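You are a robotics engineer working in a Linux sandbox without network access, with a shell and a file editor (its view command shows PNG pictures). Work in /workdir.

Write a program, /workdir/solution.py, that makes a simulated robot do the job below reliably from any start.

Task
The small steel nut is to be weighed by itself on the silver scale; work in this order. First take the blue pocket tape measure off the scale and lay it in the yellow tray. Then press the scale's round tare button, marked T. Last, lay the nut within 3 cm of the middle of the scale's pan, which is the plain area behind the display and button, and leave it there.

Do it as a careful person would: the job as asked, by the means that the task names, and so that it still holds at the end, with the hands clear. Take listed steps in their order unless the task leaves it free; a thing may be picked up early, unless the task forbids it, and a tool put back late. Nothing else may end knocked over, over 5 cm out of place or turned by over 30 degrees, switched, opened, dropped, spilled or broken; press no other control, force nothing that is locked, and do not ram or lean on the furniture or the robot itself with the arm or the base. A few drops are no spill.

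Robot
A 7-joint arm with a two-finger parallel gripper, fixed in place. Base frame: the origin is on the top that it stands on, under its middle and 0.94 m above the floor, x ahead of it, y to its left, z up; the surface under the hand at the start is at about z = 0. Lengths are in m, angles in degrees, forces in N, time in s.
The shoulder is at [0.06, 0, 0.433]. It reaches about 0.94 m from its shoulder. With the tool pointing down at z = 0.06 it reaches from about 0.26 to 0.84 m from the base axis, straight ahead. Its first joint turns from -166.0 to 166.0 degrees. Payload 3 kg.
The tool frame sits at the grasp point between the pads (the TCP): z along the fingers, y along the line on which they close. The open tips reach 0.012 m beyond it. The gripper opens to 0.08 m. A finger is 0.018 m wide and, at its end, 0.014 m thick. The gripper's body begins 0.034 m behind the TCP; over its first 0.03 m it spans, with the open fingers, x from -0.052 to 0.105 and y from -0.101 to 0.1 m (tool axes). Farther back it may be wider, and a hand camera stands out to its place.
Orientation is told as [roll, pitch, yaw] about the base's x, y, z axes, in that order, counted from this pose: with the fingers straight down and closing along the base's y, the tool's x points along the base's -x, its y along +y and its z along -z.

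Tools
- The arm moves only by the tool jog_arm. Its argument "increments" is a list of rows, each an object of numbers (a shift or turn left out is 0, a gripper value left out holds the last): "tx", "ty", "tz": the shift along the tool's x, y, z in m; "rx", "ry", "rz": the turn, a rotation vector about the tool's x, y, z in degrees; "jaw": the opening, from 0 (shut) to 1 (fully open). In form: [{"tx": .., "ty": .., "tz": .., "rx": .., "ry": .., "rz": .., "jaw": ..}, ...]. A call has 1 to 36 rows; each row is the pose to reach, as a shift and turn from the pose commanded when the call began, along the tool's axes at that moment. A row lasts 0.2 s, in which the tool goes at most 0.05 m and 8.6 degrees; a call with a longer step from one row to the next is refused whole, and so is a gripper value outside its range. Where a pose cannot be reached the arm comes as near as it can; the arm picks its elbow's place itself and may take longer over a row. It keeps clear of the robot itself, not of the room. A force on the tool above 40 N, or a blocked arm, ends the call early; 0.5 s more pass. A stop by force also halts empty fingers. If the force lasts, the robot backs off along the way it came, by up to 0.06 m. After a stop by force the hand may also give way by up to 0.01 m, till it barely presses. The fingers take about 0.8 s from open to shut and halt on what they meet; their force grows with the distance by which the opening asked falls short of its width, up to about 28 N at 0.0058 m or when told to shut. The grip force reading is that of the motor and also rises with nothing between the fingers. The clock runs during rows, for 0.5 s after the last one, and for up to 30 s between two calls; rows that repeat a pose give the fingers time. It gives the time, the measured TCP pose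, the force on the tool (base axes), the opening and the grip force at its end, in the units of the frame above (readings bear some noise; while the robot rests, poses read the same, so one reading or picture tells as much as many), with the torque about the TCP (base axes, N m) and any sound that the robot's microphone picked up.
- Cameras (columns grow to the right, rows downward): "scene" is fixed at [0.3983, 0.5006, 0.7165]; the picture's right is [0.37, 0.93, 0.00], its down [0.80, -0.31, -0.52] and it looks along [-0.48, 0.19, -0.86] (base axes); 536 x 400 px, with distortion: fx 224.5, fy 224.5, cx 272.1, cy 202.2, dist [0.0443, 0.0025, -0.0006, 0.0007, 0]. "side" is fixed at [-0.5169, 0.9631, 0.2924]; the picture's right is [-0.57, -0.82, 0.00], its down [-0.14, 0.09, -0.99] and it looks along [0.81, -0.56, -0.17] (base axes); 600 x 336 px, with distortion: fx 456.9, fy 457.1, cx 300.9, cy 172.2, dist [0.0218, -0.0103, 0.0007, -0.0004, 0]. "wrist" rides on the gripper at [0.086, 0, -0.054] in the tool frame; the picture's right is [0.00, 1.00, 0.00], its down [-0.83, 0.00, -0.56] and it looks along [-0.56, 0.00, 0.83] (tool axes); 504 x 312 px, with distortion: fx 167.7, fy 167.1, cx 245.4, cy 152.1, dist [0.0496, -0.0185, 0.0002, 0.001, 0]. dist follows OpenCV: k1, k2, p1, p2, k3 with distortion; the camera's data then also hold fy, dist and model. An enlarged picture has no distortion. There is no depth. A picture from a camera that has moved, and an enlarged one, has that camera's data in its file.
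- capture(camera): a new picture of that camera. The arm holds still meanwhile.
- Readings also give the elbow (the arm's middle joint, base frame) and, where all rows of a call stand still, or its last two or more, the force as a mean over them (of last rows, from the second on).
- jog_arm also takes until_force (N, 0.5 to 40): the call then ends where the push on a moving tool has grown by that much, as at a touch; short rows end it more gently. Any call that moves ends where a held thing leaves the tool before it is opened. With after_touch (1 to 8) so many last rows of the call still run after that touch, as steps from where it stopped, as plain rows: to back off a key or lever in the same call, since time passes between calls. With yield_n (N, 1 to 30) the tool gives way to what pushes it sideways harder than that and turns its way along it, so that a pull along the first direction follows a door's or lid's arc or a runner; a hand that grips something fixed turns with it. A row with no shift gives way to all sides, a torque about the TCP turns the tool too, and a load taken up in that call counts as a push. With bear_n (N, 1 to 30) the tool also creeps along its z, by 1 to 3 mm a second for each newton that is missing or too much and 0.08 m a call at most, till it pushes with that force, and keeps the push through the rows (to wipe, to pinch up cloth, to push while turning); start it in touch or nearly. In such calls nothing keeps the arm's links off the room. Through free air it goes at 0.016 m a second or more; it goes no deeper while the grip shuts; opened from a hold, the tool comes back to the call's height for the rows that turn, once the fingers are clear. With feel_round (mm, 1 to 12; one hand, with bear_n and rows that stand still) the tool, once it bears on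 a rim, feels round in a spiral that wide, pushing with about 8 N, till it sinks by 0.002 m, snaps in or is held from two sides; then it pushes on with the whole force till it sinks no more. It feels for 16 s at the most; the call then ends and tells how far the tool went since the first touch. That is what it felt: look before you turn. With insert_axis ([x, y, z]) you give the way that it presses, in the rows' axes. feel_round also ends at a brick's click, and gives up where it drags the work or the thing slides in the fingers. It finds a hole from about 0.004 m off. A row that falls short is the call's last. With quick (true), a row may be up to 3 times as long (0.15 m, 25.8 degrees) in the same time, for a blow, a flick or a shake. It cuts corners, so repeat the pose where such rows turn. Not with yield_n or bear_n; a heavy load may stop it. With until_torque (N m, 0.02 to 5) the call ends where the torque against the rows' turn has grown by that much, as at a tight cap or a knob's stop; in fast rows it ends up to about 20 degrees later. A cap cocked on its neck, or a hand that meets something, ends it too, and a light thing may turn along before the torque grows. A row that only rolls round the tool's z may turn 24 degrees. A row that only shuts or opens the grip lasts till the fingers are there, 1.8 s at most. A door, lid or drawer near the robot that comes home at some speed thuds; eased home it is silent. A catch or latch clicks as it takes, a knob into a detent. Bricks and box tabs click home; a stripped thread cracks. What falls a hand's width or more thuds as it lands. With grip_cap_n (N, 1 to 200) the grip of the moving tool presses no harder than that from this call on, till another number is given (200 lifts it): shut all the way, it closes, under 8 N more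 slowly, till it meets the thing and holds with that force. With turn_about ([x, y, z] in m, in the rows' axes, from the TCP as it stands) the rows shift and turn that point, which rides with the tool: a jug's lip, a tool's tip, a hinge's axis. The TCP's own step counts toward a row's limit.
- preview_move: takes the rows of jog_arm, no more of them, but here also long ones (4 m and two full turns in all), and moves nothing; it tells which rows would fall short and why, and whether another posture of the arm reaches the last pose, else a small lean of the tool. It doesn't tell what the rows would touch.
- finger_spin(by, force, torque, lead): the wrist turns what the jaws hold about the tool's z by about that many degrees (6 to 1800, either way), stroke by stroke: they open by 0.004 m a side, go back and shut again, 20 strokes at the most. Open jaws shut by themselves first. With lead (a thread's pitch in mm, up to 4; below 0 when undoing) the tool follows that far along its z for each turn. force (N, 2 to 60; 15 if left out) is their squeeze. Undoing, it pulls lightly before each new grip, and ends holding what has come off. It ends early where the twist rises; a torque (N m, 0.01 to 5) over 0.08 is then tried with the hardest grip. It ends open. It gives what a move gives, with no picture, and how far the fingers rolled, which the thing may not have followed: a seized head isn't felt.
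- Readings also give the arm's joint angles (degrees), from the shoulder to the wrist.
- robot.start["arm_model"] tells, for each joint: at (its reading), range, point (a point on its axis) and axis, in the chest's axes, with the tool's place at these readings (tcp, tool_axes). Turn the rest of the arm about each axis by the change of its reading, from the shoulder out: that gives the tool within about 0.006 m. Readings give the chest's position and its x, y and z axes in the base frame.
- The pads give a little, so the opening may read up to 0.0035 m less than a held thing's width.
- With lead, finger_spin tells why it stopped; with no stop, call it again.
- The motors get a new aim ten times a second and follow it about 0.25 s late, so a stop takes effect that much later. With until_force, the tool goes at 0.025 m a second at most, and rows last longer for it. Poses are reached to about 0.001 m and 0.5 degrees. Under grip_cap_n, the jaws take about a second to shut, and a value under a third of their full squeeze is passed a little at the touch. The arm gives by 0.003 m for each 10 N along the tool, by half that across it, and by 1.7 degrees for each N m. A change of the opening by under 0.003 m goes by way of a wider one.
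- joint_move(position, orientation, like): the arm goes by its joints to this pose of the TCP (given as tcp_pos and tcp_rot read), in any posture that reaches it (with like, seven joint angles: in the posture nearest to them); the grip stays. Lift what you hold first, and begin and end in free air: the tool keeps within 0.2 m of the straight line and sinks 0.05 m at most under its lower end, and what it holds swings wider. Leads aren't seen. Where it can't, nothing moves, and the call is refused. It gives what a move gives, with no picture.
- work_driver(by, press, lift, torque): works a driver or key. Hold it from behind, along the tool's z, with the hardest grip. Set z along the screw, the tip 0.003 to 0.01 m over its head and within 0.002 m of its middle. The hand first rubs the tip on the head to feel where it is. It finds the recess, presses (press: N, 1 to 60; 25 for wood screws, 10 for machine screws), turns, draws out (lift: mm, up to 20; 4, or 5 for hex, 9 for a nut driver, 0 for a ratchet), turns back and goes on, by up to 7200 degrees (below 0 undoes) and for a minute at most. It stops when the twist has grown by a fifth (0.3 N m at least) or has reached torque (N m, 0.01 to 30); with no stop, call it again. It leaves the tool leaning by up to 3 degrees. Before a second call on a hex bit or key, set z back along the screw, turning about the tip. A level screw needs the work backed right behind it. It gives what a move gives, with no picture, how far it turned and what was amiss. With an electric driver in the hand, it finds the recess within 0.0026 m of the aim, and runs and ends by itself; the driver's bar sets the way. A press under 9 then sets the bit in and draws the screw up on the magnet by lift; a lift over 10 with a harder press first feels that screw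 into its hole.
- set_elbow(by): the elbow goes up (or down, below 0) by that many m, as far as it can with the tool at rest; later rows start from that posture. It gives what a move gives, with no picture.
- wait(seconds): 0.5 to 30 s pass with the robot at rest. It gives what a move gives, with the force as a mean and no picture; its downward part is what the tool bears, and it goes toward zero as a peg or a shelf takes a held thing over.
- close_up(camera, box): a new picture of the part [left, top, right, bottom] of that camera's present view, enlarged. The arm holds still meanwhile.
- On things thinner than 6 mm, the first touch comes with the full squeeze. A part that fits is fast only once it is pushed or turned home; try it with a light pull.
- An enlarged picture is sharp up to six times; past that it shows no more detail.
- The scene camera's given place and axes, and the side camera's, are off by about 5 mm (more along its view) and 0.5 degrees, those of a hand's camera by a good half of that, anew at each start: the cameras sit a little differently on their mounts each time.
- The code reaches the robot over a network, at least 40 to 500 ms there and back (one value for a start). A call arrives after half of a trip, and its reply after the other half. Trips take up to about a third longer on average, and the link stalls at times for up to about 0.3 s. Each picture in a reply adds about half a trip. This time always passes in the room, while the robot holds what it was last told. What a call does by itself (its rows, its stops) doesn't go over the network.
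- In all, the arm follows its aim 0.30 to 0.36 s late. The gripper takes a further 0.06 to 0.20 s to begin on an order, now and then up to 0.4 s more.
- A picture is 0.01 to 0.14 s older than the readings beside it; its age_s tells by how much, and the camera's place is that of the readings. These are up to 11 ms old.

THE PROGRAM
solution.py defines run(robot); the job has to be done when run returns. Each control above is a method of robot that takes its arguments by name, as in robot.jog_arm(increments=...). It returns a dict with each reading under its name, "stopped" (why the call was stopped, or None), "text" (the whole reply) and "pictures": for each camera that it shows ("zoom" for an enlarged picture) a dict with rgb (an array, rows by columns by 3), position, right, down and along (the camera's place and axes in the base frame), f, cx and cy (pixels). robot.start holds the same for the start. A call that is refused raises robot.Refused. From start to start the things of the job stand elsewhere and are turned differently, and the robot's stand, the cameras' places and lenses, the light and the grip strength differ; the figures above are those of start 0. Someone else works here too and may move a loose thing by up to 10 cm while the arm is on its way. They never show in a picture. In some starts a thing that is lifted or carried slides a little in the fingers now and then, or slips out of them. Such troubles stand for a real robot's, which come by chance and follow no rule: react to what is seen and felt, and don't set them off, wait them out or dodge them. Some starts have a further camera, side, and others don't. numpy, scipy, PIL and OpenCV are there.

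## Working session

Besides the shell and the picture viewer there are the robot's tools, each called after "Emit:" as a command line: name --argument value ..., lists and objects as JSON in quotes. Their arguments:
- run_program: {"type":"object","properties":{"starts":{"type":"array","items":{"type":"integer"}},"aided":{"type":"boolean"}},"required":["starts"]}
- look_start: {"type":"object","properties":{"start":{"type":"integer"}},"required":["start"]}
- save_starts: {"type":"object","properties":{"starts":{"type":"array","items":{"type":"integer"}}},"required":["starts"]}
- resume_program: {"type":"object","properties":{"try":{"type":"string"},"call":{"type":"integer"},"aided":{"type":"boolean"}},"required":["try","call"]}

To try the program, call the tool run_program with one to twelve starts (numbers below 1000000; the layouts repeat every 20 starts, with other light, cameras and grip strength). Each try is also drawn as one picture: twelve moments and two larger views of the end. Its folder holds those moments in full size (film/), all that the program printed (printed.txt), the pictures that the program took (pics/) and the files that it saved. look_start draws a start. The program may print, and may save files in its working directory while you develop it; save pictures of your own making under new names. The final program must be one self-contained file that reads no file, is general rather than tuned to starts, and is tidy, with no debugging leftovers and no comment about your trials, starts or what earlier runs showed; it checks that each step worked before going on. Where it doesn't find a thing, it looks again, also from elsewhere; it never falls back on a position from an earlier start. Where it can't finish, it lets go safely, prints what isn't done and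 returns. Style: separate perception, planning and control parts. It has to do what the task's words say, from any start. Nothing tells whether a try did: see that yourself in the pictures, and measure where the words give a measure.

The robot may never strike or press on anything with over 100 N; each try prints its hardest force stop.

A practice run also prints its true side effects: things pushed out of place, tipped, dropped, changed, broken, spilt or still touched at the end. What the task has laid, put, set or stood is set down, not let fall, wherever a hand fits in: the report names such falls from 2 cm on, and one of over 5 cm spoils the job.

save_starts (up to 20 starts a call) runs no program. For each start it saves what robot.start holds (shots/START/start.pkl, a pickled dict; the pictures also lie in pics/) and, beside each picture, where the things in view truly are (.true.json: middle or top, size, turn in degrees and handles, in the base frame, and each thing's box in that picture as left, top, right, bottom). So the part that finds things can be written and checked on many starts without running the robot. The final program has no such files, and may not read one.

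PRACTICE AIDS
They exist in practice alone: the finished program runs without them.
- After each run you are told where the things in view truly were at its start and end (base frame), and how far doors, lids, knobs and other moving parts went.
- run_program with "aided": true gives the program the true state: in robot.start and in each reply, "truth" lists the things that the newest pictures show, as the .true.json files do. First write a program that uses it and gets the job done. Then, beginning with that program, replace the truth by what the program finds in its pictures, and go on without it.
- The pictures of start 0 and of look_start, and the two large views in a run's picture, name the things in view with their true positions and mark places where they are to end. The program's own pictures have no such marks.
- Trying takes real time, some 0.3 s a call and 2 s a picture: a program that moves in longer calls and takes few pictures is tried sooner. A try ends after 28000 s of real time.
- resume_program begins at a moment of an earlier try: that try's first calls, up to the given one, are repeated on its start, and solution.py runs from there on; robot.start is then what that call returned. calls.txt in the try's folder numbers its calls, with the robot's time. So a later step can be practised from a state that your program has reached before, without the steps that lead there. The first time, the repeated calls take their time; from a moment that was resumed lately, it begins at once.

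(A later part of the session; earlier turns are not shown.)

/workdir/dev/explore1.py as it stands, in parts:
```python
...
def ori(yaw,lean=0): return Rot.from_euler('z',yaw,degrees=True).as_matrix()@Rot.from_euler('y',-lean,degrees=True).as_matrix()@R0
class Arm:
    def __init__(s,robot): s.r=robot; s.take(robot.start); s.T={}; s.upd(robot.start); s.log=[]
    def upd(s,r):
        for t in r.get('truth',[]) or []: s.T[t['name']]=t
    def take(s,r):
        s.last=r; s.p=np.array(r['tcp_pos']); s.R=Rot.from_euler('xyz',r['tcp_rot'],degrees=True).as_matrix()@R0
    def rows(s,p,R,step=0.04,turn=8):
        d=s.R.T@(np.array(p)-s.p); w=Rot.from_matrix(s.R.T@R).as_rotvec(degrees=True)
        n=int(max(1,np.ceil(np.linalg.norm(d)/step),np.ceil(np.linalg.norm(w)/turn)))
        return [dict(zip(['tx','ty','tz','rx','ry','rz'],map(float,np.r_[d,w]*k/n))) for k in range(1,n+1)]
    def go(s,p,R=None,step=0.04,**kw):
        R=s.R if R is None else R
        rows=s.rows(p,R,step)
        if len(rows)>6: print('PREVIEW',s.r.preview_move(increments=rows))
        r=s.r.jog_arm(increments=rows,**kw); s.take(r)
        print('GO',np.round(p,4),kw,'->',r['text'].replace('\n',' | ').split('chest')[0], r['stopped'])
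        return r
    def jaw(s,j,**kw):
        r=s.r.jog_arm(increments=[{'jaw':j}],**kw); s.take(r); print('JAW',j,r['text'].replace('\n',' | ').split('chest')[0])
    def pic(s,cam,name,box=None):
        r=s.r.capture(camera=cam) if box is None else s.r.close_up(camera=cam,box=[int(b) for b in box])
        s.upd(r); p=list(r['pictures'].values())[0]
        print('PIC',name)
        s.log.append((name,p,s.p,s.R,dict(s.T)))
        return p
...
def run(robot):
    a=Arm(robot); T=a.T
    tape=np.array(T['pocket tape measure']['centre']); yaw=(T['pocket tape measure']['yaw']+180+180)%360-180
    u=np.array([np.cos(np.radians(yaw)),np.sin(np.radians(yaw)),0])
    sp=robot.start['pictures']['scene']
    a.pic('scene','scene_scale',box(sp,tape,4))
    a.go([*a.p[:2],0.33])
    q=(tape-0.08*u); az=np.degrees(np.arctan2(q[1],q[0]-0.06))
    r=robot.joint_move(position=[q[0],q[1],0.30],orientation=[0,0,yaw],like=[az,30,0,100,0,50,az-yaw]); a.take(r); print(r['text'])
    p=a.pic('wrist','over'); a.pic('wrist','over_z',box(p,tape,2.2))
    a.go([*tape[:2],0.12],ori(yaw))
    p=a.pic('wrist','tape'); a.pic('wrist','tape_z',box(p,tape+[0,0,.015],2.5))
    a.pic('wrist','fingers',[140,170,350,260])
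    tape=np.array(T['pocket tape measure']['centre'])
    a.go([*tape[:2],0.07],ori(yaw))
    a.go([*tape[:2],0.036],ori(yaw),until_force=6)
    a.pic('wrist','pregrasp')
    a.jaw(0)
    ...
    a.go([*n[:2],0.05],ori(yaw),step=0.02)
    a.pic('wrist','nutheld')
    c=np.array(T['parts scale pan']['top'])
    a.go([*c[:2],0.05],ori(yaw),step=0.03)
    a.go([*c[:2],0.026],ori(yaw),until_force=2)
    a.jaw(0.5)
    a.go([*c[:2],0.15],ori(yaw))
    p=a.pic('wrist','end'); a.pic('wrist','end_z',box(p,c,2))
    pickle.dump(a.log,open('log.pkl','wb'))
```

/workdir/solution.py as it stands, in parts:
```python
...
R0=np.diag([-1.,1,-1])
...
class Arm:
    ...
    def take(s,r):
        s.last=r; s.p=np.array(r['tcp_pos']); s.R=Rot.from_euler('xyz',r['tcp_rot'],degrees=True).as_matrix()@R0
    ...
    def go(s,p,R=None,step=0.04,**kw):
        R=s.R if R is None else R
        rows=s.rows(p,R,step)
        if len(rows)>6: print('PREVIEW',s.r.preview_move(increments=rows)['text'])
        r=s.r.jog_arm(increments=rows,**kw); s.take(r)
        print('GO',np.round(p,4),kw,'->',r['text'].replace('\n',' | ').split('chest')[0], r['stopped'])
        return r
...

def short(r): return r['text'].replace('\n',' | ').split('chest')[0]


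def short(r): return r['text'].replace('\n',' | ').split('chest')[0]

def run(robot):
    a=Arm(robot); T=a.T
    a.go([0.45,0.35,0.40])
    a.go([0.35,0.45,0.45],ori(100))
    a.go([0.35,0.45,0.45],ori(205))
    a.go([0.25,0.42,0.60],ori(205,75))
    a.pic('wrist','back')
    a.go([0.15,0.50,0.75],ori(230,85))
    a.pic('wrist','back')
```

View /workdir/dev/v/a.png

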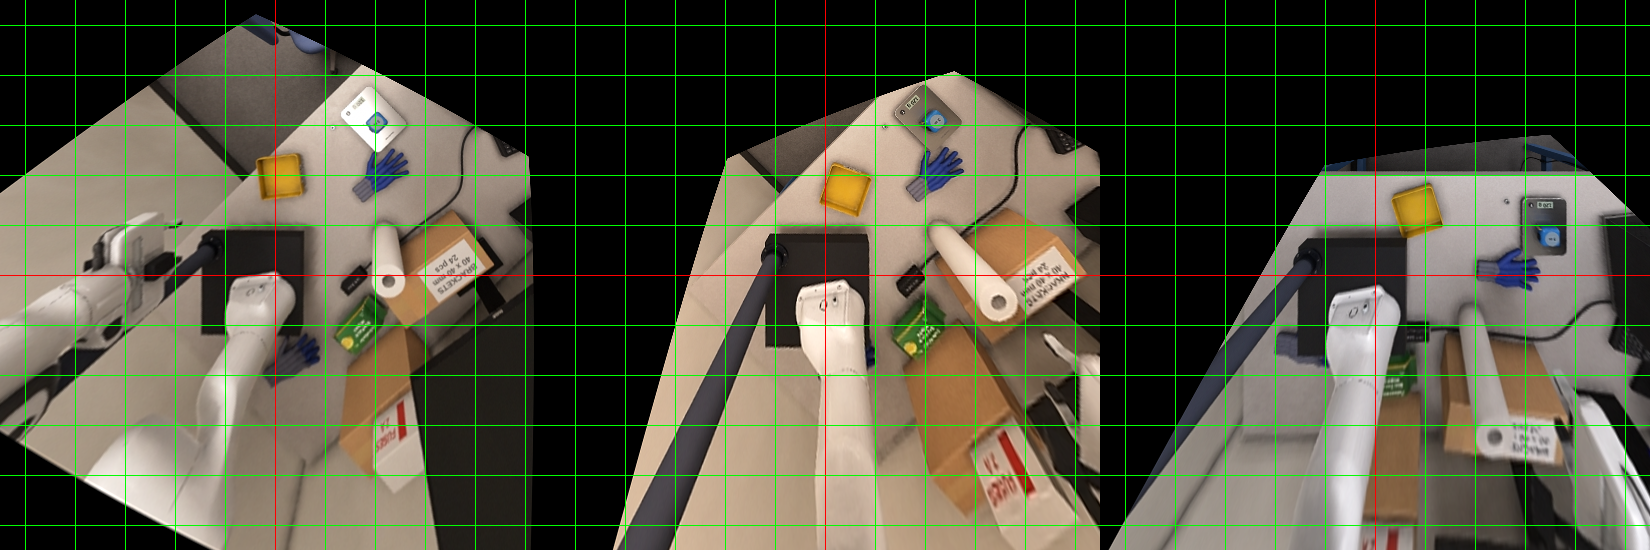

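```bash
cd /workdir/dev; cat > unwind.py <<'EOF'
import numpy as np, sys
from scipy.optimize import minimize
np.set_printoptions(precision=3,suppress=True,linewidth=160)
A=[0,0,0,0.0825,-0.0825,0,0.088]; D=[0.333,0,0.316,0,0.384,0,0]; AL=np.radians([0,-90,90,90,-90,90,90])
S={1:[(0,-.08,0,.06),(0,-.03,0,.065),(0,0,-.12,.065),(0,0,-.19,.07),(0,0,-.26,.08)],
2:[(0,0,.03,.065),(0,0,.08,.06),(0,-.12,0,.06),(0,-.17,0,.06),(0,-.06,0.02,.06)],
3:[(0,0,-.06,.055),(0,0,-.1,.06),(.08,.06,0,.055),(.08,.02,0,.055),(0.04,0.03,-0.03,.055)],
4:[(0,0,.02,.055),(0,0,.06,.055),(-.08,.095,0,.06),(-.08,.06,0,.055),(-.04,.03,.03,.055)],
5:[(0,.03,0,.05),(0,.082,0,.05),(0,0,-.22,.056),(0,.04,-.18,.045),(0,.08,-.14,.028),(0,.085,-.11,.028),(0,.09,-.08,.028),(0,.095,-.05,.03)],
6:[(0,0,.009,.05),(.085,.035,0,.048),(.085,0,0,.048),(.04,0,0,.05)],
7:[(0,0,.07,.048),(.05,.05,.085,.028)]}
HAND=[(0,y,z,.032) for y in(-.075,-.025,.025,.075) for z in(-.06,-.085)]+[(0,y,0,.018) for y in(-.045,.045)]+[(.086,0,-.054,.025),(.05,0,-.07,.02),(-.04,0,-.055,.022)]
def frames(Q):
    Q=np.atleast_2d(Q); q=np.radians(np.c_[Q[:,:3],-Q[:,3],Q[:,4],180-Q[:,5],Q[:,6]+45]); n=len(q)
    T=np.tile(np.eye(4),(n,1,1)); T[:,0,3]=.06; T[:,2,3]=.1; F=[]
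    for i in range(7):
        c,s,ca,sa=np.cos(q[:,i]),np.sin(q[:,i]),np.cos(AL[i]),np.sin(AL[i]); M=np.zeros((n,4,4))
        M[:,0,0]=c;M[:,0,1]=-s;M[:,0,3]=A[i];M[:,1,0]=s*ca;M[:,1,1]=c*ca;M[:,1,2]=-sa;M[:,1,3]=-sa*D[i];M[:,2,0]=s*sa;M[:,2,1]=c*sa;M[:,2,2]=ca;M[:,2,3]=ca*D[i];M[:,3,3]=1
        T=T@M; F.append(T)
    a=np.radians(135); H=np.array([[np.cos(a),-np.sin(a),0,0],[np.sin(a),np.cos(a),0,0],[0,0,1,.107+.100],[0,0,0,1]]); F.append(T@H); return F
L=[];LOC=[]
for k,v in list(S.items())+[(8,HAND)]:
    for s in v: L.append(k); LOC.append(s)
L=np.array(L); LOC=np.array(LOC,float); RAD=LOC[:,3]; HOM=np.c_[LOC[:,:3],np.ones(len(L))]
I,J=np.nonzero((L[:,None]<=2)&(L[None]>=6)|((L[:,None]<=2)&(L[None]==5)&(LOC[None,:,2]>-0.15))|((L[:,None]<=4)&(L[None]==8))|((L[:,None]==5)&(LOC[:,None,2]<-0.1)&(L[None]==8)))
def spheres(Q):
    F=np.stack(frames(Q),1); return np.einsum('nsij,sj->nsi',F[:,L-1],HOM)[...,:3]
def clear(Q):
    P=spheres(Q); x,y,z=P[...,0],P[...,1],P[...,2]
    mast=np.hypot(x+.165,y-.17)-np.where(z>0.8,.05,.03)-RAD
    wall=np.minimum.reduce([(x+y)/2**.5+.40,y+.40,x+.50,.45-(x-y)/2**.5])-RAD
    low=np.where(L>2,z-.24-RAD,1); top=1.3-z-RAD
    own=np.linalg.norm(P[:,I]-P[:,J],axis=-1)-RAD[I]-RAD[J]
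    return np.stack([mast.min(1),wall.min(1),np.minimum(low,top).min(1),own.min(1)+.02],1)
LO=np.array([-155,-90,-155,25,-155,-20,-195.]);HI=np.array([155,90,155,165,155,165,110.])
def seg(a,b,n=None):
    n=n or int(np.abs(b-a).max()/2)+2; return a+(b-a)*np.linspace(0,1,n)[:,None]
def ok(a,b,m): return clear(seg(a,b)).min()>m
def rrt(a,b,rng,m):
    T=[[a],[b]];Pa=[[-1],[-1]]
    for it in range(20000):
        k=it%2; r=rng.uniform(LO,HI); W=np.array([1,1,1,1,.5,.5,.3])
        def ext(k,r):
            i=np.argmin((((np.array(T[k])-r)*W)**2).sum(1)); d=r-T[k][i]; n=np.abs(d).max(); q=T[k][i]+d*min(1,25/n)
            if ok(T[k][i],q,m): T[k].append(q);Pa[k].append(i); return q,n<=25
            return None,False
        q,_=ext(k,r)
        if q is None: continue
        while True:
            q2,done=ext(1-k,q)
            if q2 is None: break
            if done:
                out=[]
                for t in(0,1):
                    i=len(T[t])-1;p=[]
                    while i>=0: p.append(T[t][i]); i=Pa[t][i]
                    out.append(p)
                return out[0][::-1]+out[1][1:]
def cost(W):
    Q=np.vstack([seg(W[i],W[i+1],16) for i in range(len(W)-1)]); c=clear(Q)
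    return (np.maximum(0,np.array([.06,.10,.05,.06])-c)**2).sum()*40+(((np.diff(W,axis=0)*[1,1,1,1,.7,.7,.5])/100)**2).sum()
if __name__=='__main__':
    for q in [[52.3,-50.9,65.1,157.0,52.2,63.1,75.7],[44.0,-48.0,80.9,158.4,64.2,54.7,70.4],[10.7,-61.2,88.9,119.3,63.8,77.4,74.0],[-6.9,-87.1,79.4,119.5,82.3,98.0,38.9],[27.2,-79.1,73.2,150.8,70.2,88.7,49.7]]:
        F=frames(q); print(F[-1][0,:3,3],F[-1][0,:3,0],clear(q))
    a=np.array([65.,-50,72,140,52,65,80]); b=np.array([60.,-5,0,125,0,60,10]); print(clear(a),frames(a)[-1][0,:3,3],clear(b),frames(b)[-1][0,:3,3])
    for seed in range(4):
        rng=np.random.default_rng(seed); p=rrt(a,b,rng,0.015)
        if p is None: print('none'); continue
        p=np.vstack([seg(p[i],p[i+1],4)[:-1] for i in range(len(p)-1)]+[b[None]]); p=list(p)
        for it in range(600):
            i,j=sorted(rng.integers(0,len(p),2))
            if j>i+1 and ok(p[i],p[j],.015): p=p[:i]+list(seg(p[i],p[j],max(2,int(np.abs(p[j]-p[i]).max()/10))))+p[j+1:]
        p=np.array(p); s=np.r_[0,np.cumsum(np.linalg.norm(np.diff(p,axis=0),axis=1))]; K=8
        W=np.array([[np.interp(t,s,p[:,k]) for k in range(7)] for t in np.linspace(0,s[-1],K)])
        f=lambda x:cost(np.vstack([a,x.reshape(-1,7)*30,b]))
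        r=minimize(f,W[1:-1].ravel()/30,method='L-BFGS-B',bounds=list(zip(np.tile(LO,K-2)/30,np.tile(HI,K-2)/30)),options=dict(maxiter=60))
        W=np.vstack([a,r.x.reshape(-1,7)*30,b]).round(); print(seed,r.fun)
        for i,w in enumerate(W): print(w,frames(w)[-1][0,:3,3],frames(w)[-1][0,:3,2],clear(seg(w,W[min(i+1,K-1)])).min(0),flush=True)
EOF
timeout 550 python3 unwind.py
```

```text
[-0.087  0.324  0.323] [-1.     0.     0.001] [[-0.007  0.119  0.065  0.143]]
[-0.088  0.324  0.254] [-1.    -0.001  0.001] [[-0.008  0.123 -0.004  0.125]]
[-0.169  0.502  0.33 ] [-1.    -0.002 -0.002] [[0.01  0.165 0.072 0.178]]
[-0.026  0.539  0.32 ] [-0.971 -0.24   0.004] [[0.006 0.174 0.062 0.159]]
[-0.042  0.362  0.327] [-0.996 -0.093  0.004] [[-0.013  0.115  0.069  0.153]]
[[0.016 0.098 0.114 0.186]] [-0.301  0.278  0.376] [[0.113 0.27  0.169 0.208]] [0.318 0.447 0.427]
0 1.265729752634718
[ 65. -50.  72. 140.  52.  65.  80.] [-0.301  0.278  0.376] [-0.042  0.081 -0.996] [0.016 0.084 0.114 0.142]
[ 92. -53.  45. 121.  28. 111.  71.] [-0.271  0.084  0.585] [ 0.21  -0.074 -0.975] [0.056 0.097 0.151 0.142]
[103. -55.  19.  92.  46.  93.  39.] [-0.268 -0.002  0.947] [-0.725  0.234 -0.647] [0.061 0.095 0.083 0.166]
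[104. -55.   3.  82.  58.  67.  -4.] [-0.108 -0.009  1.162] [-0.922  0.376  0.093] [0.058 0.095 0.083 0.192]
[ 92. -51.  -3.  88.  47.  58. -29.] [-0.005  0.153  1.15 ] [-0.618  0.78   0.1  ] [0.059 0.124 0.094 0.191]
[ 81. -35.  -2.  98.  36.  60. -29.] [0.066 0.407 0.972] [-0.367  0.846 -0.387] [0.103 0.2   0.188 0.191]
[ 71. -20.  -0. 111.  20.  60. -13.] [0.19  0.518 0.704] [-0.122  0.556 -0.822] [0.113 0.262 0.169 0.203]
[ 60.  -5.   0. 125.   0.  60.  10.] [0.318 0.447 0.427] [-0. -0. -1.] [0.113 0.27  0.169 0.208]
1 1.0650260402195921
[ 65. -50.  72. 140.  52.  65.  80.] [-0.301  0.278  0.376] [-0.042  0.081 -0.996] [0.016 0.083 0.114 0.15 ]
[ 93. -52.  49. 124.  21.  98.  80.] [-0.286  0.125  0.565] [ 0.238  0.135 -0.962] [0.06  0.092 0.23  0.15 ]
[101. -54.  30. 103.  29.  92.  64.] [-0.305  0.071  0.817] [-0.379  0.357 -0.854] [0.06  0.099 0.11  0.172]
[111. -54.  14.  83.  29.  74.  45.] [-0.186 -0.002  1.08 ] [-0.792  0.549 -0.267] [0.052 0.1   0.065 0.195]
[ 98. -53.  -1.  82.  24.  62.  28.] [-0.001  0.102  1.156] [-0.476  0.879  0.024] [0.064 0.104 0.065 0.203]
[ 83. -37.  -2.  96.  16.  60.  16.] [0.092 0.383 0.985] [-0.117  0.885 -0.451] [0.082 0.192 0.16  0.206]
[ 70. -21.  -1. 112.   8.  60.  11.] [0.232 0.498 0.696] [ 0.056  0.498 -0.865] [0.113 0.259 0.169 0.207]
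[ 60.  -5.   0. 125.   0.  60.  10.] [0.318 0.447 0.427] [-0. -0. -1.] [0.113 0.27  0.169 0.208]
2 1.8117632515865068
[ 65. -50.  72. 140.  52.  65.  80.] [-0.301  0.278  0.376] [-0.042  0.081 -0.996] [0.016 0.085 0.114 0.181]
[ 58. -41.  63. 113.  -1.  83.  41.] [-0.229  0.369  0.597] [ 0.505  0.33  -0.797] [0.045 0.078 0.278 0.181]
[102. -48.  43. 115. -15.  62. -12.] [-0.348  0.19   0.78 ] [-0.058  0.865 -0.499] [0.041 0.091 0.132 0.203]
[118. -51.  27.  90. -24.  49.   4.] [-0.245  0.004  1.104] [-0.487  0.864  0.129] [0.069 0.097 0.066 0.207]
[115. -57.   6.  82. -42.  58.  28.] [0.062 0.04  1.188] [0.105 0.96  0.261] [0.067 0.097 0.066 0.204]
[ 99. -42.  -2.  91. -39.  62.  31.] [0.125 0.301 1.067] [ 0.441  0.87  -0.223] [0.061 0.176 0.134 0.204]
[ 81. -24.  -3. 107. -21.  61.  21.] [0.219 0.488 0.776] [ 0.409  0.508 -0.758] [0.113 0.242 0.169 0.204]
[ 60.  -5.   0. 125.   0.  60.  10.] [0.318 0.447 0.427] [-0. -0. -1.] [0.113 0.27  0.169 0.208]
3 1.121175373344924
[ 65. -50.  72. 140.  52.  65.  80.] [-0.301  0.278  0.376] [-0.042  0.081 -0.996] [0.016 0.087 0.114 0.145]
[ 93. -51.  48. 124.  26. 109.  71.] [-0.269  0.088  0.553] [ 0.281 -0.087 -0.956] [0.056 0.1   0.26  0.12 ]
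[101. -54.  29. 104.  32. 121.  38.] [-0.244  0.011  0.744] [-0.067 -0.02  -0.998] [0.056 0.1   0.166 0.116]
[109. -58.   7.  95.  29. 123.   6.] [-0.11   0.009  0.865] [-0.388  0.114 -0.915] [0.054 0.1   0.16  0.116]
[ 95. -56.  -6.  98.  17. 106. -18.] [0.031 0.157 0.9  ] [-0.365  0.486 -0.794] [0.077 0.112 0.162 0.154]
[ 81. -38.  -4. 106.  11.  86. -23.] [0.115 0.361 0.81 ] [-0.132  0.469 -0.873] [0.106 0.189 0.232 0.173]
[ 70. -21.  -3. 115.   6.  72. -12.] [0.236 0.455 0.635] [-0.015  0.268 -0.963] [0.113 0.259 0.169 0.196]
[ 60.  -5.   0. 125.   0.  60.  10.] [0.318 0.447 0.427] [-0. -0. -1.] [0.113 0.27  0.169 0.208]
```

```bash
cd /workdir/dev; cat > unw2.py <<'EOF'
from unwind import *
starts=np.array([[52.3,-50.9,65.1,157.0,52.2,63.1,75.7],[44.0,-48.0,80.9,158.4,64.2,54.7,70.4],[47.6,-50.0,73.3,158.2,58.9,59.0,72.1]])
W=np.array([[65,-55,65,138,50,70,80],[93,-51,48,124,26,109,71],[101,-54,29,104,32,121,38],[109,-58,7,95,29,123,6],[95,-56,-6,98,17,106,-18],[78,-33,-3,108,9,82,-18]],float); b=np.array([60.,-5,0,125,0,60,10])
def f(x):
    W=x.reshape(-1,7)*30
    return cost(np.vstack([W,b]))+sum(cost(np.vstack([s,W[0]])) for s in starts)/3
r=minimize(f,W.ravel()/30,method='L-BFGS-B',options=dict(maxiter=80)); W=np.vstack([r.x.reshape(-1,7)*30,b]).round()
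for s in starts: print(clear(seg(s,W[0],8))[:,0])
for i,w in enumerate(W):
    Q=seg(w,W[min(i+1,len(W)-1)]); T=frames(Q)[-1][:,:3,3]
    print(w,T[0],clear(Q).min(0),'sink',(min(T[0,2],T[-1,2])-T[:,2].min()).round(3),'dev',np.linalg.norm(T-np.linspace(T[0],T[-1],len(T)),axis=1).max().round(3))
print(W.astype(int).tolist())
EOF
python3 unw2.py
```

```text
[-0.007  0.006  0.009  0.014  0.022  0.032  0.043  0.055]
[-0.008  0.002  0.014  0.023  0.032  0.042  0.051  0.055]
[-0.005  0.003  0.013  0.021  0.03   0.039  0.047  0.055]
[ 48. -50.  65. 116.  39.  78.  78.] [-0.295  0.38   0.543] [0.041 0.08  0.26  0.142] sink 0.0 dev 0.026
[ 89. -54.  45. 119.  33. 108.  75.] [-0.297  0.093  0.6  ] [0.06  0.098 0.26  0.122] sink 0.0 dev 0.01
[102. -54.  29. 104.  33. 120.  38.] [-0.25   0.005  0.746] [0.056 0.099 0.166 0.116] sink 0.0 dev 0.01
[108. -58.   7.  95.  29. 123.   6.] [-0.109  0.012  0.865] [0.054 0.099 0.157 0.116] sink 0.0 dev 0.017
[ 94. -56.  -5.  97.  17. 107. -16.] [0.025 0.151 0.903] [0.07  0.109 0.157 0.155] sink 0.0 dev 0.032
[ 78. -32.  -3. 110.   9.  82. -16.] [0.143 0.406 0.744] [0.113 0.212 0.169 0.184] sink 0.0 dev 0.035
[ 60.  -5.   0. 125.   0.  60.  10.] [0.318 0.447 0.427] [0.113 0.27  0.169 0.208] sink 0.0 dev 0.0
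[[48, -50, 65, 116, 39, 78, 78], [89, -54, 45, 119, 33, 108, 75], [102, -54, 29, 104, 33, 120, 38], [108, -58, 7, 95, 29, 123, 6], [94, -56, -5, 97, 17, 107, -16], [78, -32, -3, 110, 9, 82, -16], [60, -5, 0, 125, 0, 60, 10]]
```

```bash
cd /workdir; python3 - <<'EOF'
s=open('solution.py').read()
s=s[:s.index('def run')]+'''
def short(r): return r['text'].replace('\\n',' | ').split('chest')[0]
def fk(m,q):
    R=np.eye(3); t=np.zeros(3)
    for p,ax,at,v in zip(m['point'],m['axis'],m['at'],q):
        p=R@p+t; ax=R@ax; Q=Rot.from_rotvec(ax/np.linalg.norm(ax)*np.radians(v-at)).as_matrix(); R=Q@R; t=Q@(t-p)+p
    return R@m['tcp']+t+[0,0,.433],R@np.array(m['tool_axes']).T
def run(robot):
    a=Arm(robot); m=robot.start['arm_model']
    W=[[48, -50, 65, 116, 39, 78, 78], [89, -54, 45, 119, 33, 108, 75], [102, -54, 29, 104, 33, 120, 38], [108, -58, 7, 95, 29, 123, 6], [94, -56, -5, 97, 17, 107, -16], [78, -32, -3, 110, 9, 82, -16], [60, -5, 0, 125, 0, 60, 10]]
    if robot.start['joint angles'][1]>0: W=W[-1:]
    for k,q in enumerate(W):
        p,R=fk(m,q); e=Rot.from_matrix(R@R0).as_euler('xyz',degrees=True)
        for n in range(2):
            try:
                r=robot.joint_move(position=p.tolist(),orientation=e.tolist(),like=q); a.take(r); print('JM',q,short(r)); break
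            except robot.Refused as err:
                print('JM',q,err)
                if k==0: a.go(a.p+[-0.05,0.03,0.03])
        else: return
'''
open('solution.py','w').write(s)
EOF
```

```text
(no output)
```

Emit:
run_program --starts '[0,120,147]' --aided true

```text
start 0: the program ran to its end; ended at 14 s after 7 calls; force stops 0; side effects: none; picture: runs/012_start0/film.png
truly, at the start (base frame, m): pocket tape measure middle [0.335, 0.679, 0.034], turned -135.0 degrees; yellow to test tray top [0.044, 0.46, 0.002], turned -53.0 degrees; parts scale tare button middle [0.225, 0.715, 0.019], slid to -0.0 (shut 0.0, open 0.002); nut middle [0.163, 0.658, 0.004], turned -135.0 degrees; parts scale pan top [0.338, 0.68, 0.018], turned -135.0 degrees; yellow tray middle [0.044, 0.46, 0.018], turned -53.0 degrees
truly, at the end (base frame, m): pocket tape measure middle [0.335, 0.679, 0.034], turned -135.0 degrees; yellow to test tray top [0.044, 0.46, 0.002], turned -53.0 degrees; parts scale tare button middle [0.225, 0.715, 0.019], slid to -0.0 (shut 0.0, open 0.002); nut middle [0.163, 0.658, 0.004], turned -135.0 degrees; parts scale pan top [0.338, 0.68, 0.018], turned -135.0 degrees; paper towel roll middle [0.375, 0.24, 0.105], turned -135.0 degrees; work glove middle [0.343, 0.465, 0.011]
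truly, parts that move: parts scale tare button slides from 0 (shut) to 2 (open) mm: -0 at the start, -0 to -0 on the way, -0 at the end
JM [48, -50, 65, 116, 39, 78, 78] time_s: 2.2 | tcp_pos: [-0.2945, 0.38, 0.5432] | tcp_rot: [11.0, -7.4, 24.2] | contact_force: [0.6, -0.6, 0.8] | torque: [0.02, -0.01, 0.02] | finger_gap: 0.0801 | gripper_force: 0.1 | joint angles: [48.6, -48.7, 65.1, 115.9, 37.8, 77.5, 78.9] | elbow: [-0.1376, -0.1111, 0.6678] | 
JM [89, -54, 45, 119, 33, 108, 75] time_s: 4.5 | tcp_pos: [-0.2969, 0.0922, 0.5995] | tcp_rot: [-6.1, -1.5, 52.7] | contact_force: [-0.7, -0.6, -0.3] | torque: [0.04, 0.01, 0.03] | finger_gap: 0.0801 | gripper_force: 0.1 | joint angles: [88.4, -54.5, 45.2, 118.9, 33.2, 108.4, 74.6] | elbow: [-0.0041, -0.222, 0.6634] | 
JM [102, -54, 29, 104, 33, 120, 38] time_s: 6.5 | tcp_pos: [-0.2489, 0.0049, 0.746] | tcp_rot: [5.4, 0.1, 100.8] | contact_force: [-0.3, -0.4, -0.4] | torque: [0.0, 0.01, 0.01] | finger_gap: 0.0801 | gripper_force: 0.0 | joint angles: [107.9, -51.7, 28.1, 104.6, 30.3, 117.5, 41.5] | elbow: [0.0859, -0.2031, 0.686] | 
JM [108, -58, 7, 95, 29, 123, 6] time_s: 8.5 | tcp_pos: [-0.1094, 0.0115, 0.8655] | tcp_rot: [14.5, -19.1, 124.2] | contact_force: [0.7, -0.5, 0.5] | torque: [0.02, 0.01, 0.0] | finger_gap: 0.0801 | gripper_force: 0.1 | joint angles: [105.9, -58.2, 7.0, 94.7, 29.9, 123.9, 4.9] | elbow: [0.1123, -0.219, 0.6695] | 
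JM [94, -56, -5, 97, 17, 107, -16] time_s: 10.2 | tcp_pos: [0.0258, 0.1509, 0.903] | tcp_rot: [7.2, -36.3, 113.5] | contact_force: [0.7, 0.3, -0.5] | torque: [0.0, 0.01, 0.02] | finger_gap: 0.0801 | gripper_force: 0.0 | joint angles: [91.9, -55.7, -5.0, 96.8, 18.2, 107.6, -17.4] | elbow: [0.0726, -0.215, 0.6822] | 
JM [78, -32, -3, 110, 9, 82, -16] time_s: 12.0 | tcp_pos: [0.1436, 0.4066, 0.7432] | tcp_rot: [5.0, -21.9, 90.7] | contact_force: [0.6, 1.0, -0.5] | torque: [0.01, 0.02, -0.02] | finger_gap: 0.0801 | gripper_force: 0.2 | joint angles: [78.3, -31.8, -3.3, 109.8, 8.9, 82.2, -16.1] | elbow: [0.0451, -0.0956, 0.7465] | 
JM [60, -5, 0, 125, 0, 60, 10] time_s: 13.8 | tcp_pos: [0.3184, 0.4477, 0.4273] | tcp_rot: [0.0, 0.2, 50.1] | contact_force: [-0.8, 0.9, 0.4] | torque: [0.01, 0.0, -0.01] | finger_gap: 0.0801 | gripper_force: 0.1 | joint angles: [62.2, -4.8, -2.2, 124.8, -0.1, 60.3, 10.0] | elbow: [0.0885, 0.0484, 0.7525] |

start 120: the program ran to its end; ended at 13 s after 7 calls; force stops 0; side effects: none; picture: runs/012_start120/film.png
truly, at the start (base frame, m): pocket tape measure middle [0.335, 0.679, 0.034], turned -135.0 degrees; yellow to test tray top [0.044, 0.46, 0.002], turned -53.0 degrees; parts scale tare button middle [0.225, 0.715, 0.019], slid to -0.0 (shut 0.0, open 0.002); nut middle [0.163, 0.658, 0.004], turned -135.0 degrees; parts scale pan top [0.338, 0.68, 0.018], turned -135.0 degrees; yellow tray middle [0.044, 0.46, 0.018], turned -53.0 degrees
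truly, at the end (base frame, m): pocket tape measure middle [0.335, 0.679, 0.034], turned -135.0 degrees; yellow to test tray top [0.044, 0.46, 0.002], turned -53.0 degrees; parts scale tare button middle [0.225, 0.715, 0.019], slid to -0.0 (shut 0.0, open 0.002); nut middle [0.163, 0.658, 0.004], turned -135.0 degrees; parts scale pan top [0.338, 0.68, 0.018], turned -135.0 degrees; paper towel roll middle [0.375, 0.24, 0.105], turned -135.0 degrees; work glove middle [0.343, 0.465, 0.011]
truly, parts that move: parts scale tare button slides from 0 (shut) to 2 (open) mm: -0 at the start, -0 to -0 on the way, -0 at the end
JM [48, -50, 65, 116, 39, 78, 78] time_s: 2.2 | tcp_pos: [-0.2948, 0.3794, 0.5432] | tcp_rot: [11.4, -7.4, 24.4] | contact_force: [0.1, 0.1, 1.0] | torque: [-0.03, -0.01, -0.01] | finger_gap: 0.0801 | gripper_force: 0.0 | joint angles: [48.6, -49.4, 64.9, 116.2, 38.6, 77.4, 78.3] | elbow: [-0.1411, -0.1121, 0.6658] | 
JM [89, -54, 45, 119, 33, 108, 75] time_s: 4.4 | tcp_pos: [-0.2966, 0.0923, 0.5999] | tcp_rot: [-5.9, -1.3, 52.8] | contact_force: [0.9, -0.9, -0.7] | torque: [-0.02, 0.02, -0.01] | finger_gap: 0.0801 | gripper_force: 0.1 | joint angles: [88.5, -54.5, 45.1, 119.0, 33.3, 108.2, 74.5] | elbow: [-0.0039, -0.2228, 0.6637] | 
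JM [102, -54, 29, 104, 33, 120, 38] time_s: 6.2 | tcp_pos: [-0.25, 0.0047, 0.7462] | tcp_rot: [5.5, 0.1, 101.0] | contact_force: [-0.4, 0.0, 0.1] | torque: [-0.02, -0.02, 0.02] | finger_gap: 0.0801 | gripper_force: 0.0 | joint angles: [107.9, -51.7, 28.2, 104.7, 30.4, 117.3, 41.4] | elbow: [0.0844, -0.204, 0.685] | 
JM [108, -58, 7, 95, 29, 123, 6] time_s: 8.2 | tcp_pos: [-0.1093, 0.0118, 0.8651] | tcp_rot: [14.6, -19.1, 124.4] | contact_force: [0.7, -0.8, -0.5] | torque: [-0.01, -0.02, -0.05] | finger_gap: 0.0801 | gripper_force: 0.2 | joint angles: [106.0, -58.1, 6.9, 94.8, 30.0, 123.8, 4.7] | elbow: [0.1133, -0.2195, 0.6691] | 
JM [94, -56, -5, 97, 17, 107, -16] time_s: 9.7 | tcp_pos: [0.0251, 0.151, 0.9027] | tcp_rot: [7.2, -36.2, 113.5] | contact_force: [-0.1, -0.4, -0.6] | torque: [-0.02, 0.0, 0.04] | finger_gap: 0.0801 | gripper_force: 0.0 | joint angles: [91.9, -55.7, -4.9, 96.7, 18.2, 107.7, -17.4] | elbow: [0.071, -0.2139, 0.6783] | 
JM [78, -32, -3, 110, 9, 82, -16] time_s: 11.5 | tcp_pos: [0.1433, 0.4067, 0.7435] | tcp_rot: [5.1, -21.9, 90.5] | contact_force: [0.0, 0.6, 0.3] | torque: [0.0, 0.02, 0.01] | finger_gap: 0.0801 | gripper_force: 0.0 | joint angles: [78.2, -31.9, -3.2, 109.8, 8.9, 82.2, -15.9] | elbow: [0.0456, -0.0983, 0.7441] | 
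JM [60, -5, 0, 125, 0, 60, 10] time_s: 13.3 | tcp_pos: [0.3179, 0.447, 0.4273] | tcp_rot: [-0.2, 0.0, 50.1] | contact_force: [0.3, 0.7, 0.3] | torque: [0.03, -0.02, -0.02] | finger_gap: 0.0801 | gripper_force: 0.1 | joint angles: [62.2, -5.0, -2.1, 125.0, -0.4, 60.1, 10.2] | elbow: [0.0863, 0.0473, 0.7571] |

start 147: the program ran to its end; ended at 6 s after 1 calls; force stops 0; side effects: none; picture: runs/012_start147/film.png
truly, at the start (base frame, m): pocket tape measure middle [0.335, 0.608, 0.034], turned -135.0 degrees; yellow to test tray top [-0.006, 0.352, 0.002], turned -34.0 degrees; parts scale tare button middle [0.225, 0.644, 0.019], slid to -0.0 (shut 0.0, open 0.002); nut middle [0.163, 0.587, 0.004], turned -135.0 degrees; parts scale pan top [0.338, 0.61, 0.018], turned -135.0 degrees; yellow tray middle [-0.006, 0.352, 0.018], turned -34.0 degrees
truly, at the end (base frame, m): pocket tape measure middle [0.335, 0.608, 0.034], turned -135.0 degrees; yellow to test tray top [-0.006, 0.352, 0.002], turned -34.0 degrees; parts scale tare button middle [0.225, 0.644, 0.019], slid to -0.0 (shut 0.0, open 0.002); nut middle [0.163, 0.587, 0.004], turned -135.0 degrees; parts scale pan top [0.338, 0.61, 0.018], turned -135.0 degrees; work glove middle [0.343, 0.395, 0.011]; paper towel roll middle [0.375, 0.169, 0.105], turned -135.0 degrees
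truly, parts that move: parts scale tare button slides from 0 (shut) to 2 (open) mm: -0 at the start, -0 to -0 on the way, -0 at the end
JM [60, -5, 0, 125, 0, 60, 10] time_s: 5.8 | tcp_pos: [0.318, 0.4477, 0.4276] | tcp_rot: [0.2, 0.0, 50.0] | contact_force: [0.0, 0.3, -0.1] | torque: [0.0, -0.04, 0.0] | finger_gap: 0.08 | gripper_force: 0.0 | joint angles: [57.8, -5.0, 2.1, 125.0, 0.4, 60.0, 9.7] | elbow: [0.0882, 0.048, 0.7542] |
```

```bash
cd /workdir; python3 - <<'EOF'
s=open('dev/explore1.py').read()
s=s.replace("if len(rows)>6: print('PREVIEW',s.r.preview_move(increments=rows))","pass")
s=s.replace("""    r=robot.joint_move(position=[q[0],q[1],0.30],orientation=[0,0,yaw],like=[az,30,0,100,0,50,az-yaw]); a.take(r); print(r['text'])
""","""    r=robot.joint_move(position=[q[0],q[1],0.30],orientation=[0,0,yaw],like=[az,30,0,100,0,50,az-yaw]); a.take(r); print(r['text'].replace('\\n',' | '))
""")
s=s.replace("r['text'].replace('\\n',' | ').split('chest')[0]","short(r)")
s=s.replace("class Arm:","""import re
def short(r): return re.sub(r'torque.*?\\| |elbow.*?\\| |joints allow.*?\\| |tcp_|contact_','',r['text'].replace('\\n',' | ').split('chest')[0])
class Arm:""")
s=s.replace("    pickle.dump(a.log,open('log.pkl','wb'))\n","    pickle.dump(a.log,open('log.pkl','wb')); print('.\\n'*1500)\n")
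open('solution.py','w').write(s); open('dev/explore1.py','w').write(s)
EOF
```

```text
(no output)
```

Emit:
run_program --starts '[9]' --aided true

```text
start 9: the program ran to its end; ended at 54 s after 47 calls; force stops 0; side effects: none; picture: runs/013_start9/film.png
truly, at the start (base frame, m): pocket tape measure middle [0.405, 0.679, 0.034], turned -135.0 degrees; yellow to test tray top [0.115, 0.482, 0.002], turned 160.0 degrees; parts scale tare button middle [0.296, 0.715, 0.019], slid to -0.0 (shut 0.0, open 0.002); nut middle [0.233, 0.658, 0.004], turned -135.0 degrees; parts scale pan top [0.408, 0.68, 0.018], turned -135.0 degrees; yellow tray middle [0.115, 0.482, 0.018], turned 160.0 degrees
truly, at the end (base frame, m): pocket tape measure middle [0.115, 0.483, 0.02], turned -135.0 degrees; yellow to test tray top [0.115, 0.482, 0.002], turned 160.0 degrees; parts scale tare button middle [0.296, 0.715, 0.019], slid to -0.0 (shut 0.0, open 0.002); nut middle [0.408, 0.68, 0.022], turned -135.0 degrees; parts scale pan top [0.408, 0.68, 0.018], turned -135.0 degrees; parts scale middle [0.396, 0.693, 0.009], turned -135.0 degrees; work glove middle [0.414, 0.465, 0.011]; laptop lid middle [0.674, 0.758, 0.159], turned to 96.0 degrees (shut 0.0, open 125.0); yellow tray middle [0.115, 0.482, 0.018], turned 160.0 degrees; laptop lead middle [0.628, 0.357, 0.005]; laptop middle [0.771, 0.877, 0.01], turned 141.0 degrees; paper towel roll middle [0.445, 0.24, 0.105], turned -135.0 degrees
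truly, parts that move: parts scale tare button slides from 0 (shut) to 2 (open) mm: -0 at the start, -0 to 1.5 on the way, -0 at the end; laptop lid turns from 0 (shut) to 125 (open) degrees: 96 at the start, 96 to 96 on the way, 96 at the end

.
.
.
.
.
.
.
.
.
.
.
.
.
.
.
.
.
.
.
.
.
.
.
.
.
.
.
.
.
.
.
.
.
.
.
.
.
.
.
.
.
.
.
.
.
.
.
.
.
.
.
.
.
.
.
.
.
.
.
.
.
.
.
.
.
.
.
.
.
.
.
.
.
.
.
.
.
.
.
.
.
.
.
.
.
.
.
.
.
.
.
.
.
.
.
.
.
.
.
.
.
.
.
.
.
.
.
.
.
.
.
.
.
.
.
.
.
.
.
.
.
.
.
.
.
.
.
.
.
.
.
.
.
.
.
.
.
.
.
.
.
.
.
.
.
.
.
.
.
.
.
.
.
.
.
.
.
.
.
.
.
.
.
.
.
.
.
.
.
.
.
.
.
.
.
.
.
.
.
.
.
.
.
.
.
.
.
.
.
.
.
.
.
.
.
.
.
.
.
.
.
.
.
.
.
.
.
.
.
.
.
.
.
.
.
.
.
.
.
.
.
.
.
.
.
.
.
.
.
.
.
.
.
.
.
.
.
.
.
.
.
.
.
.
.
.
.
.
.
.
.
.
.
.
.
.
.
.
.
.
.
.
.
.
.
.
.
.
.
.
.
.
.
.
.
.
.
.
.
.
.
.
.
.
.
.
.
.
.
.
.
.
.
.
.
.
.
.
.
.
.
.
.
.
.
.
.
.
.
.
.
.
.
.
.
.
.
.
.
.
.
.
.
.
.
.
.
.
.
.
.
.
.
.
.
.
.
.
.
.
.
.
.
.
.
.
.
.
.
.
.
.
.
.
.
.
.
.
.
.
.
.
.
.
.
.
.
.
.
.
.
.
.
.
.
.
.
.
.
.
.
.
.
.
.
.
.
.
.
.
.
.
.
.
.
.
.
.
.
.
.
.
.
.
.
.
.
.
.
.
.
.
.
.
.
.
.
.
.
.
.
.
.
.
.
.
.
.
.
.
.
.
.
.
.
.
.
.
.
.
.
.
.
.
.
.
.
.
.
.
.
.
.
.
.
.
.
.
.
.
.
.
.
.
.
.
.
.
.
.
.
.
.
.
.
.
.
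.
.
.
.
.
.
.
.
.
.
.
.
.
.
.
.
.
.
.
.
.
.
.
.
.
.
.
.
.
.
.
.
.
.
.
.
.
.
.
.
.
.
.
.
.
.
.
.
.
.
.
.
.
.
.
.
.
.
.
.
.
.
.
.
.
.
.
.
.
.
.
.
.
.
.
.
.
.
.
.
.
.
.
.
.
.
.
.
.
.
.
.
.
.
.
.
.
.
.
.
.
.
.
.
.
.
.
.
.
.
.
.
.
.
.
.
.
.
.
.
.
.
.
.
.
.
.
.
.
.
.
.
.
.
.
.
.
.
.
.
.
.
.
.
.
.
.
.
.
.
.
.
.
.
.
.
.
.
.
.
.
.
.
.
.
.
.
.
.
.
.
.
.
.
.
.
.
.
.
.
.
.
.
.
.
.
.
.
.
.
.
.
.
.
.
.
.
.
.
.
.
.
.
.
.
.
.
.
.
.
.
.
.
.
.
.
.
.
.
.
.
.
.
.
.
.
.
.
.
.
.
.
.
.
.
.
.
.
.
.
.
.
.
.
.
.
.
.
.
.
.
.
.
.
.
.
.
.
.
.
.
.
.
.
.
.
.
.
.
.
.
.
.
.
.
.
.
.
.
.
.
.
.
.
.
.
.
.
.
.
.
.
.
.
.
.
.
.
.
.
.
.
.
.
.
.
.
.
.
.
.
.
.
.
.
.
.
.
.
.
.
.
.
.
.
.
.
.
.
.
.
.
.
.
.
.
.
.
.
.
.
.
.
.
.
.
.
.
.
.
.
.
.
.
.
.
.
.
.
.
.
.
.
.
.
.
.
.
.
.
.
.
.
.
.
.
.
.
.
.
.
.
.
.
.
.
.
.
.
.
.
.
.
.
.
.
.
.
.
.
.
.
.
.
.
.
.
.
.
.
.
.
.
.
.
.
.
.
.
.
.
.
.
.
.
.
.
.
.
.
.
.
.
.
.
.
.
.
.
.
.
.
.
.
.
.
.
.
.
.
.
.
.
.
.
.
.
.
.
.
.
.
.
.
.
.
.
.
.
.
.
.
.
.
.
.
.
.
.
.
.
.
.
.
.
.
.
.
.
.
.
.
.
.
.
.
.
.
.
.
.
.
.
.
.
.
.
.
.
.
.
.
.
.
.
.
.
.
.
.
.
.
.
.
.
.
.
.
.
.
.
.
.
.
.
.
.
.
.
.
.
.
.
.
.
.
.
.
.
.
.
.
.
.
.
.
.
.
.
.
.
.
.
.
.
.
.
.
.
.
.
.
.
.
.
.
.
.
.
.
.
.
.
.
.
.
.
.
.
.
.
.
.
.
.
.
.
.
.
.
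.
.
.
.
.
.
.
.
.
.
.
.
.
.
.
.
.
.
.
.
.
.
.
.
.
.
.
.
.
.
.
.
.
.
.
.
.
.
.
.
.
.
.
.
.
.
.
.
.
.
.
.
.
.
.
.
.
.
.
.
.
.
.
.
.
.
.
.
.
.
.
.
.
.
.
.
.
.
.
.
.
.
.
.
.
.
.
.
.
.
.
.
.
.
.
.
.
.
.
.
.
.
.
.
.
.
.
.
.
.
.
.
.
.
.
.
.
.
.
.
.
.
.
.
.
.
.
.
.
.
.
.
.
.
.
.
.
.
.
.
.
.
.
.
.
.
.
.
.
.
.
.
.
.
.
.
.
.
.
.
.
.
.
.
.
.
.
.
.
.
.
.
```

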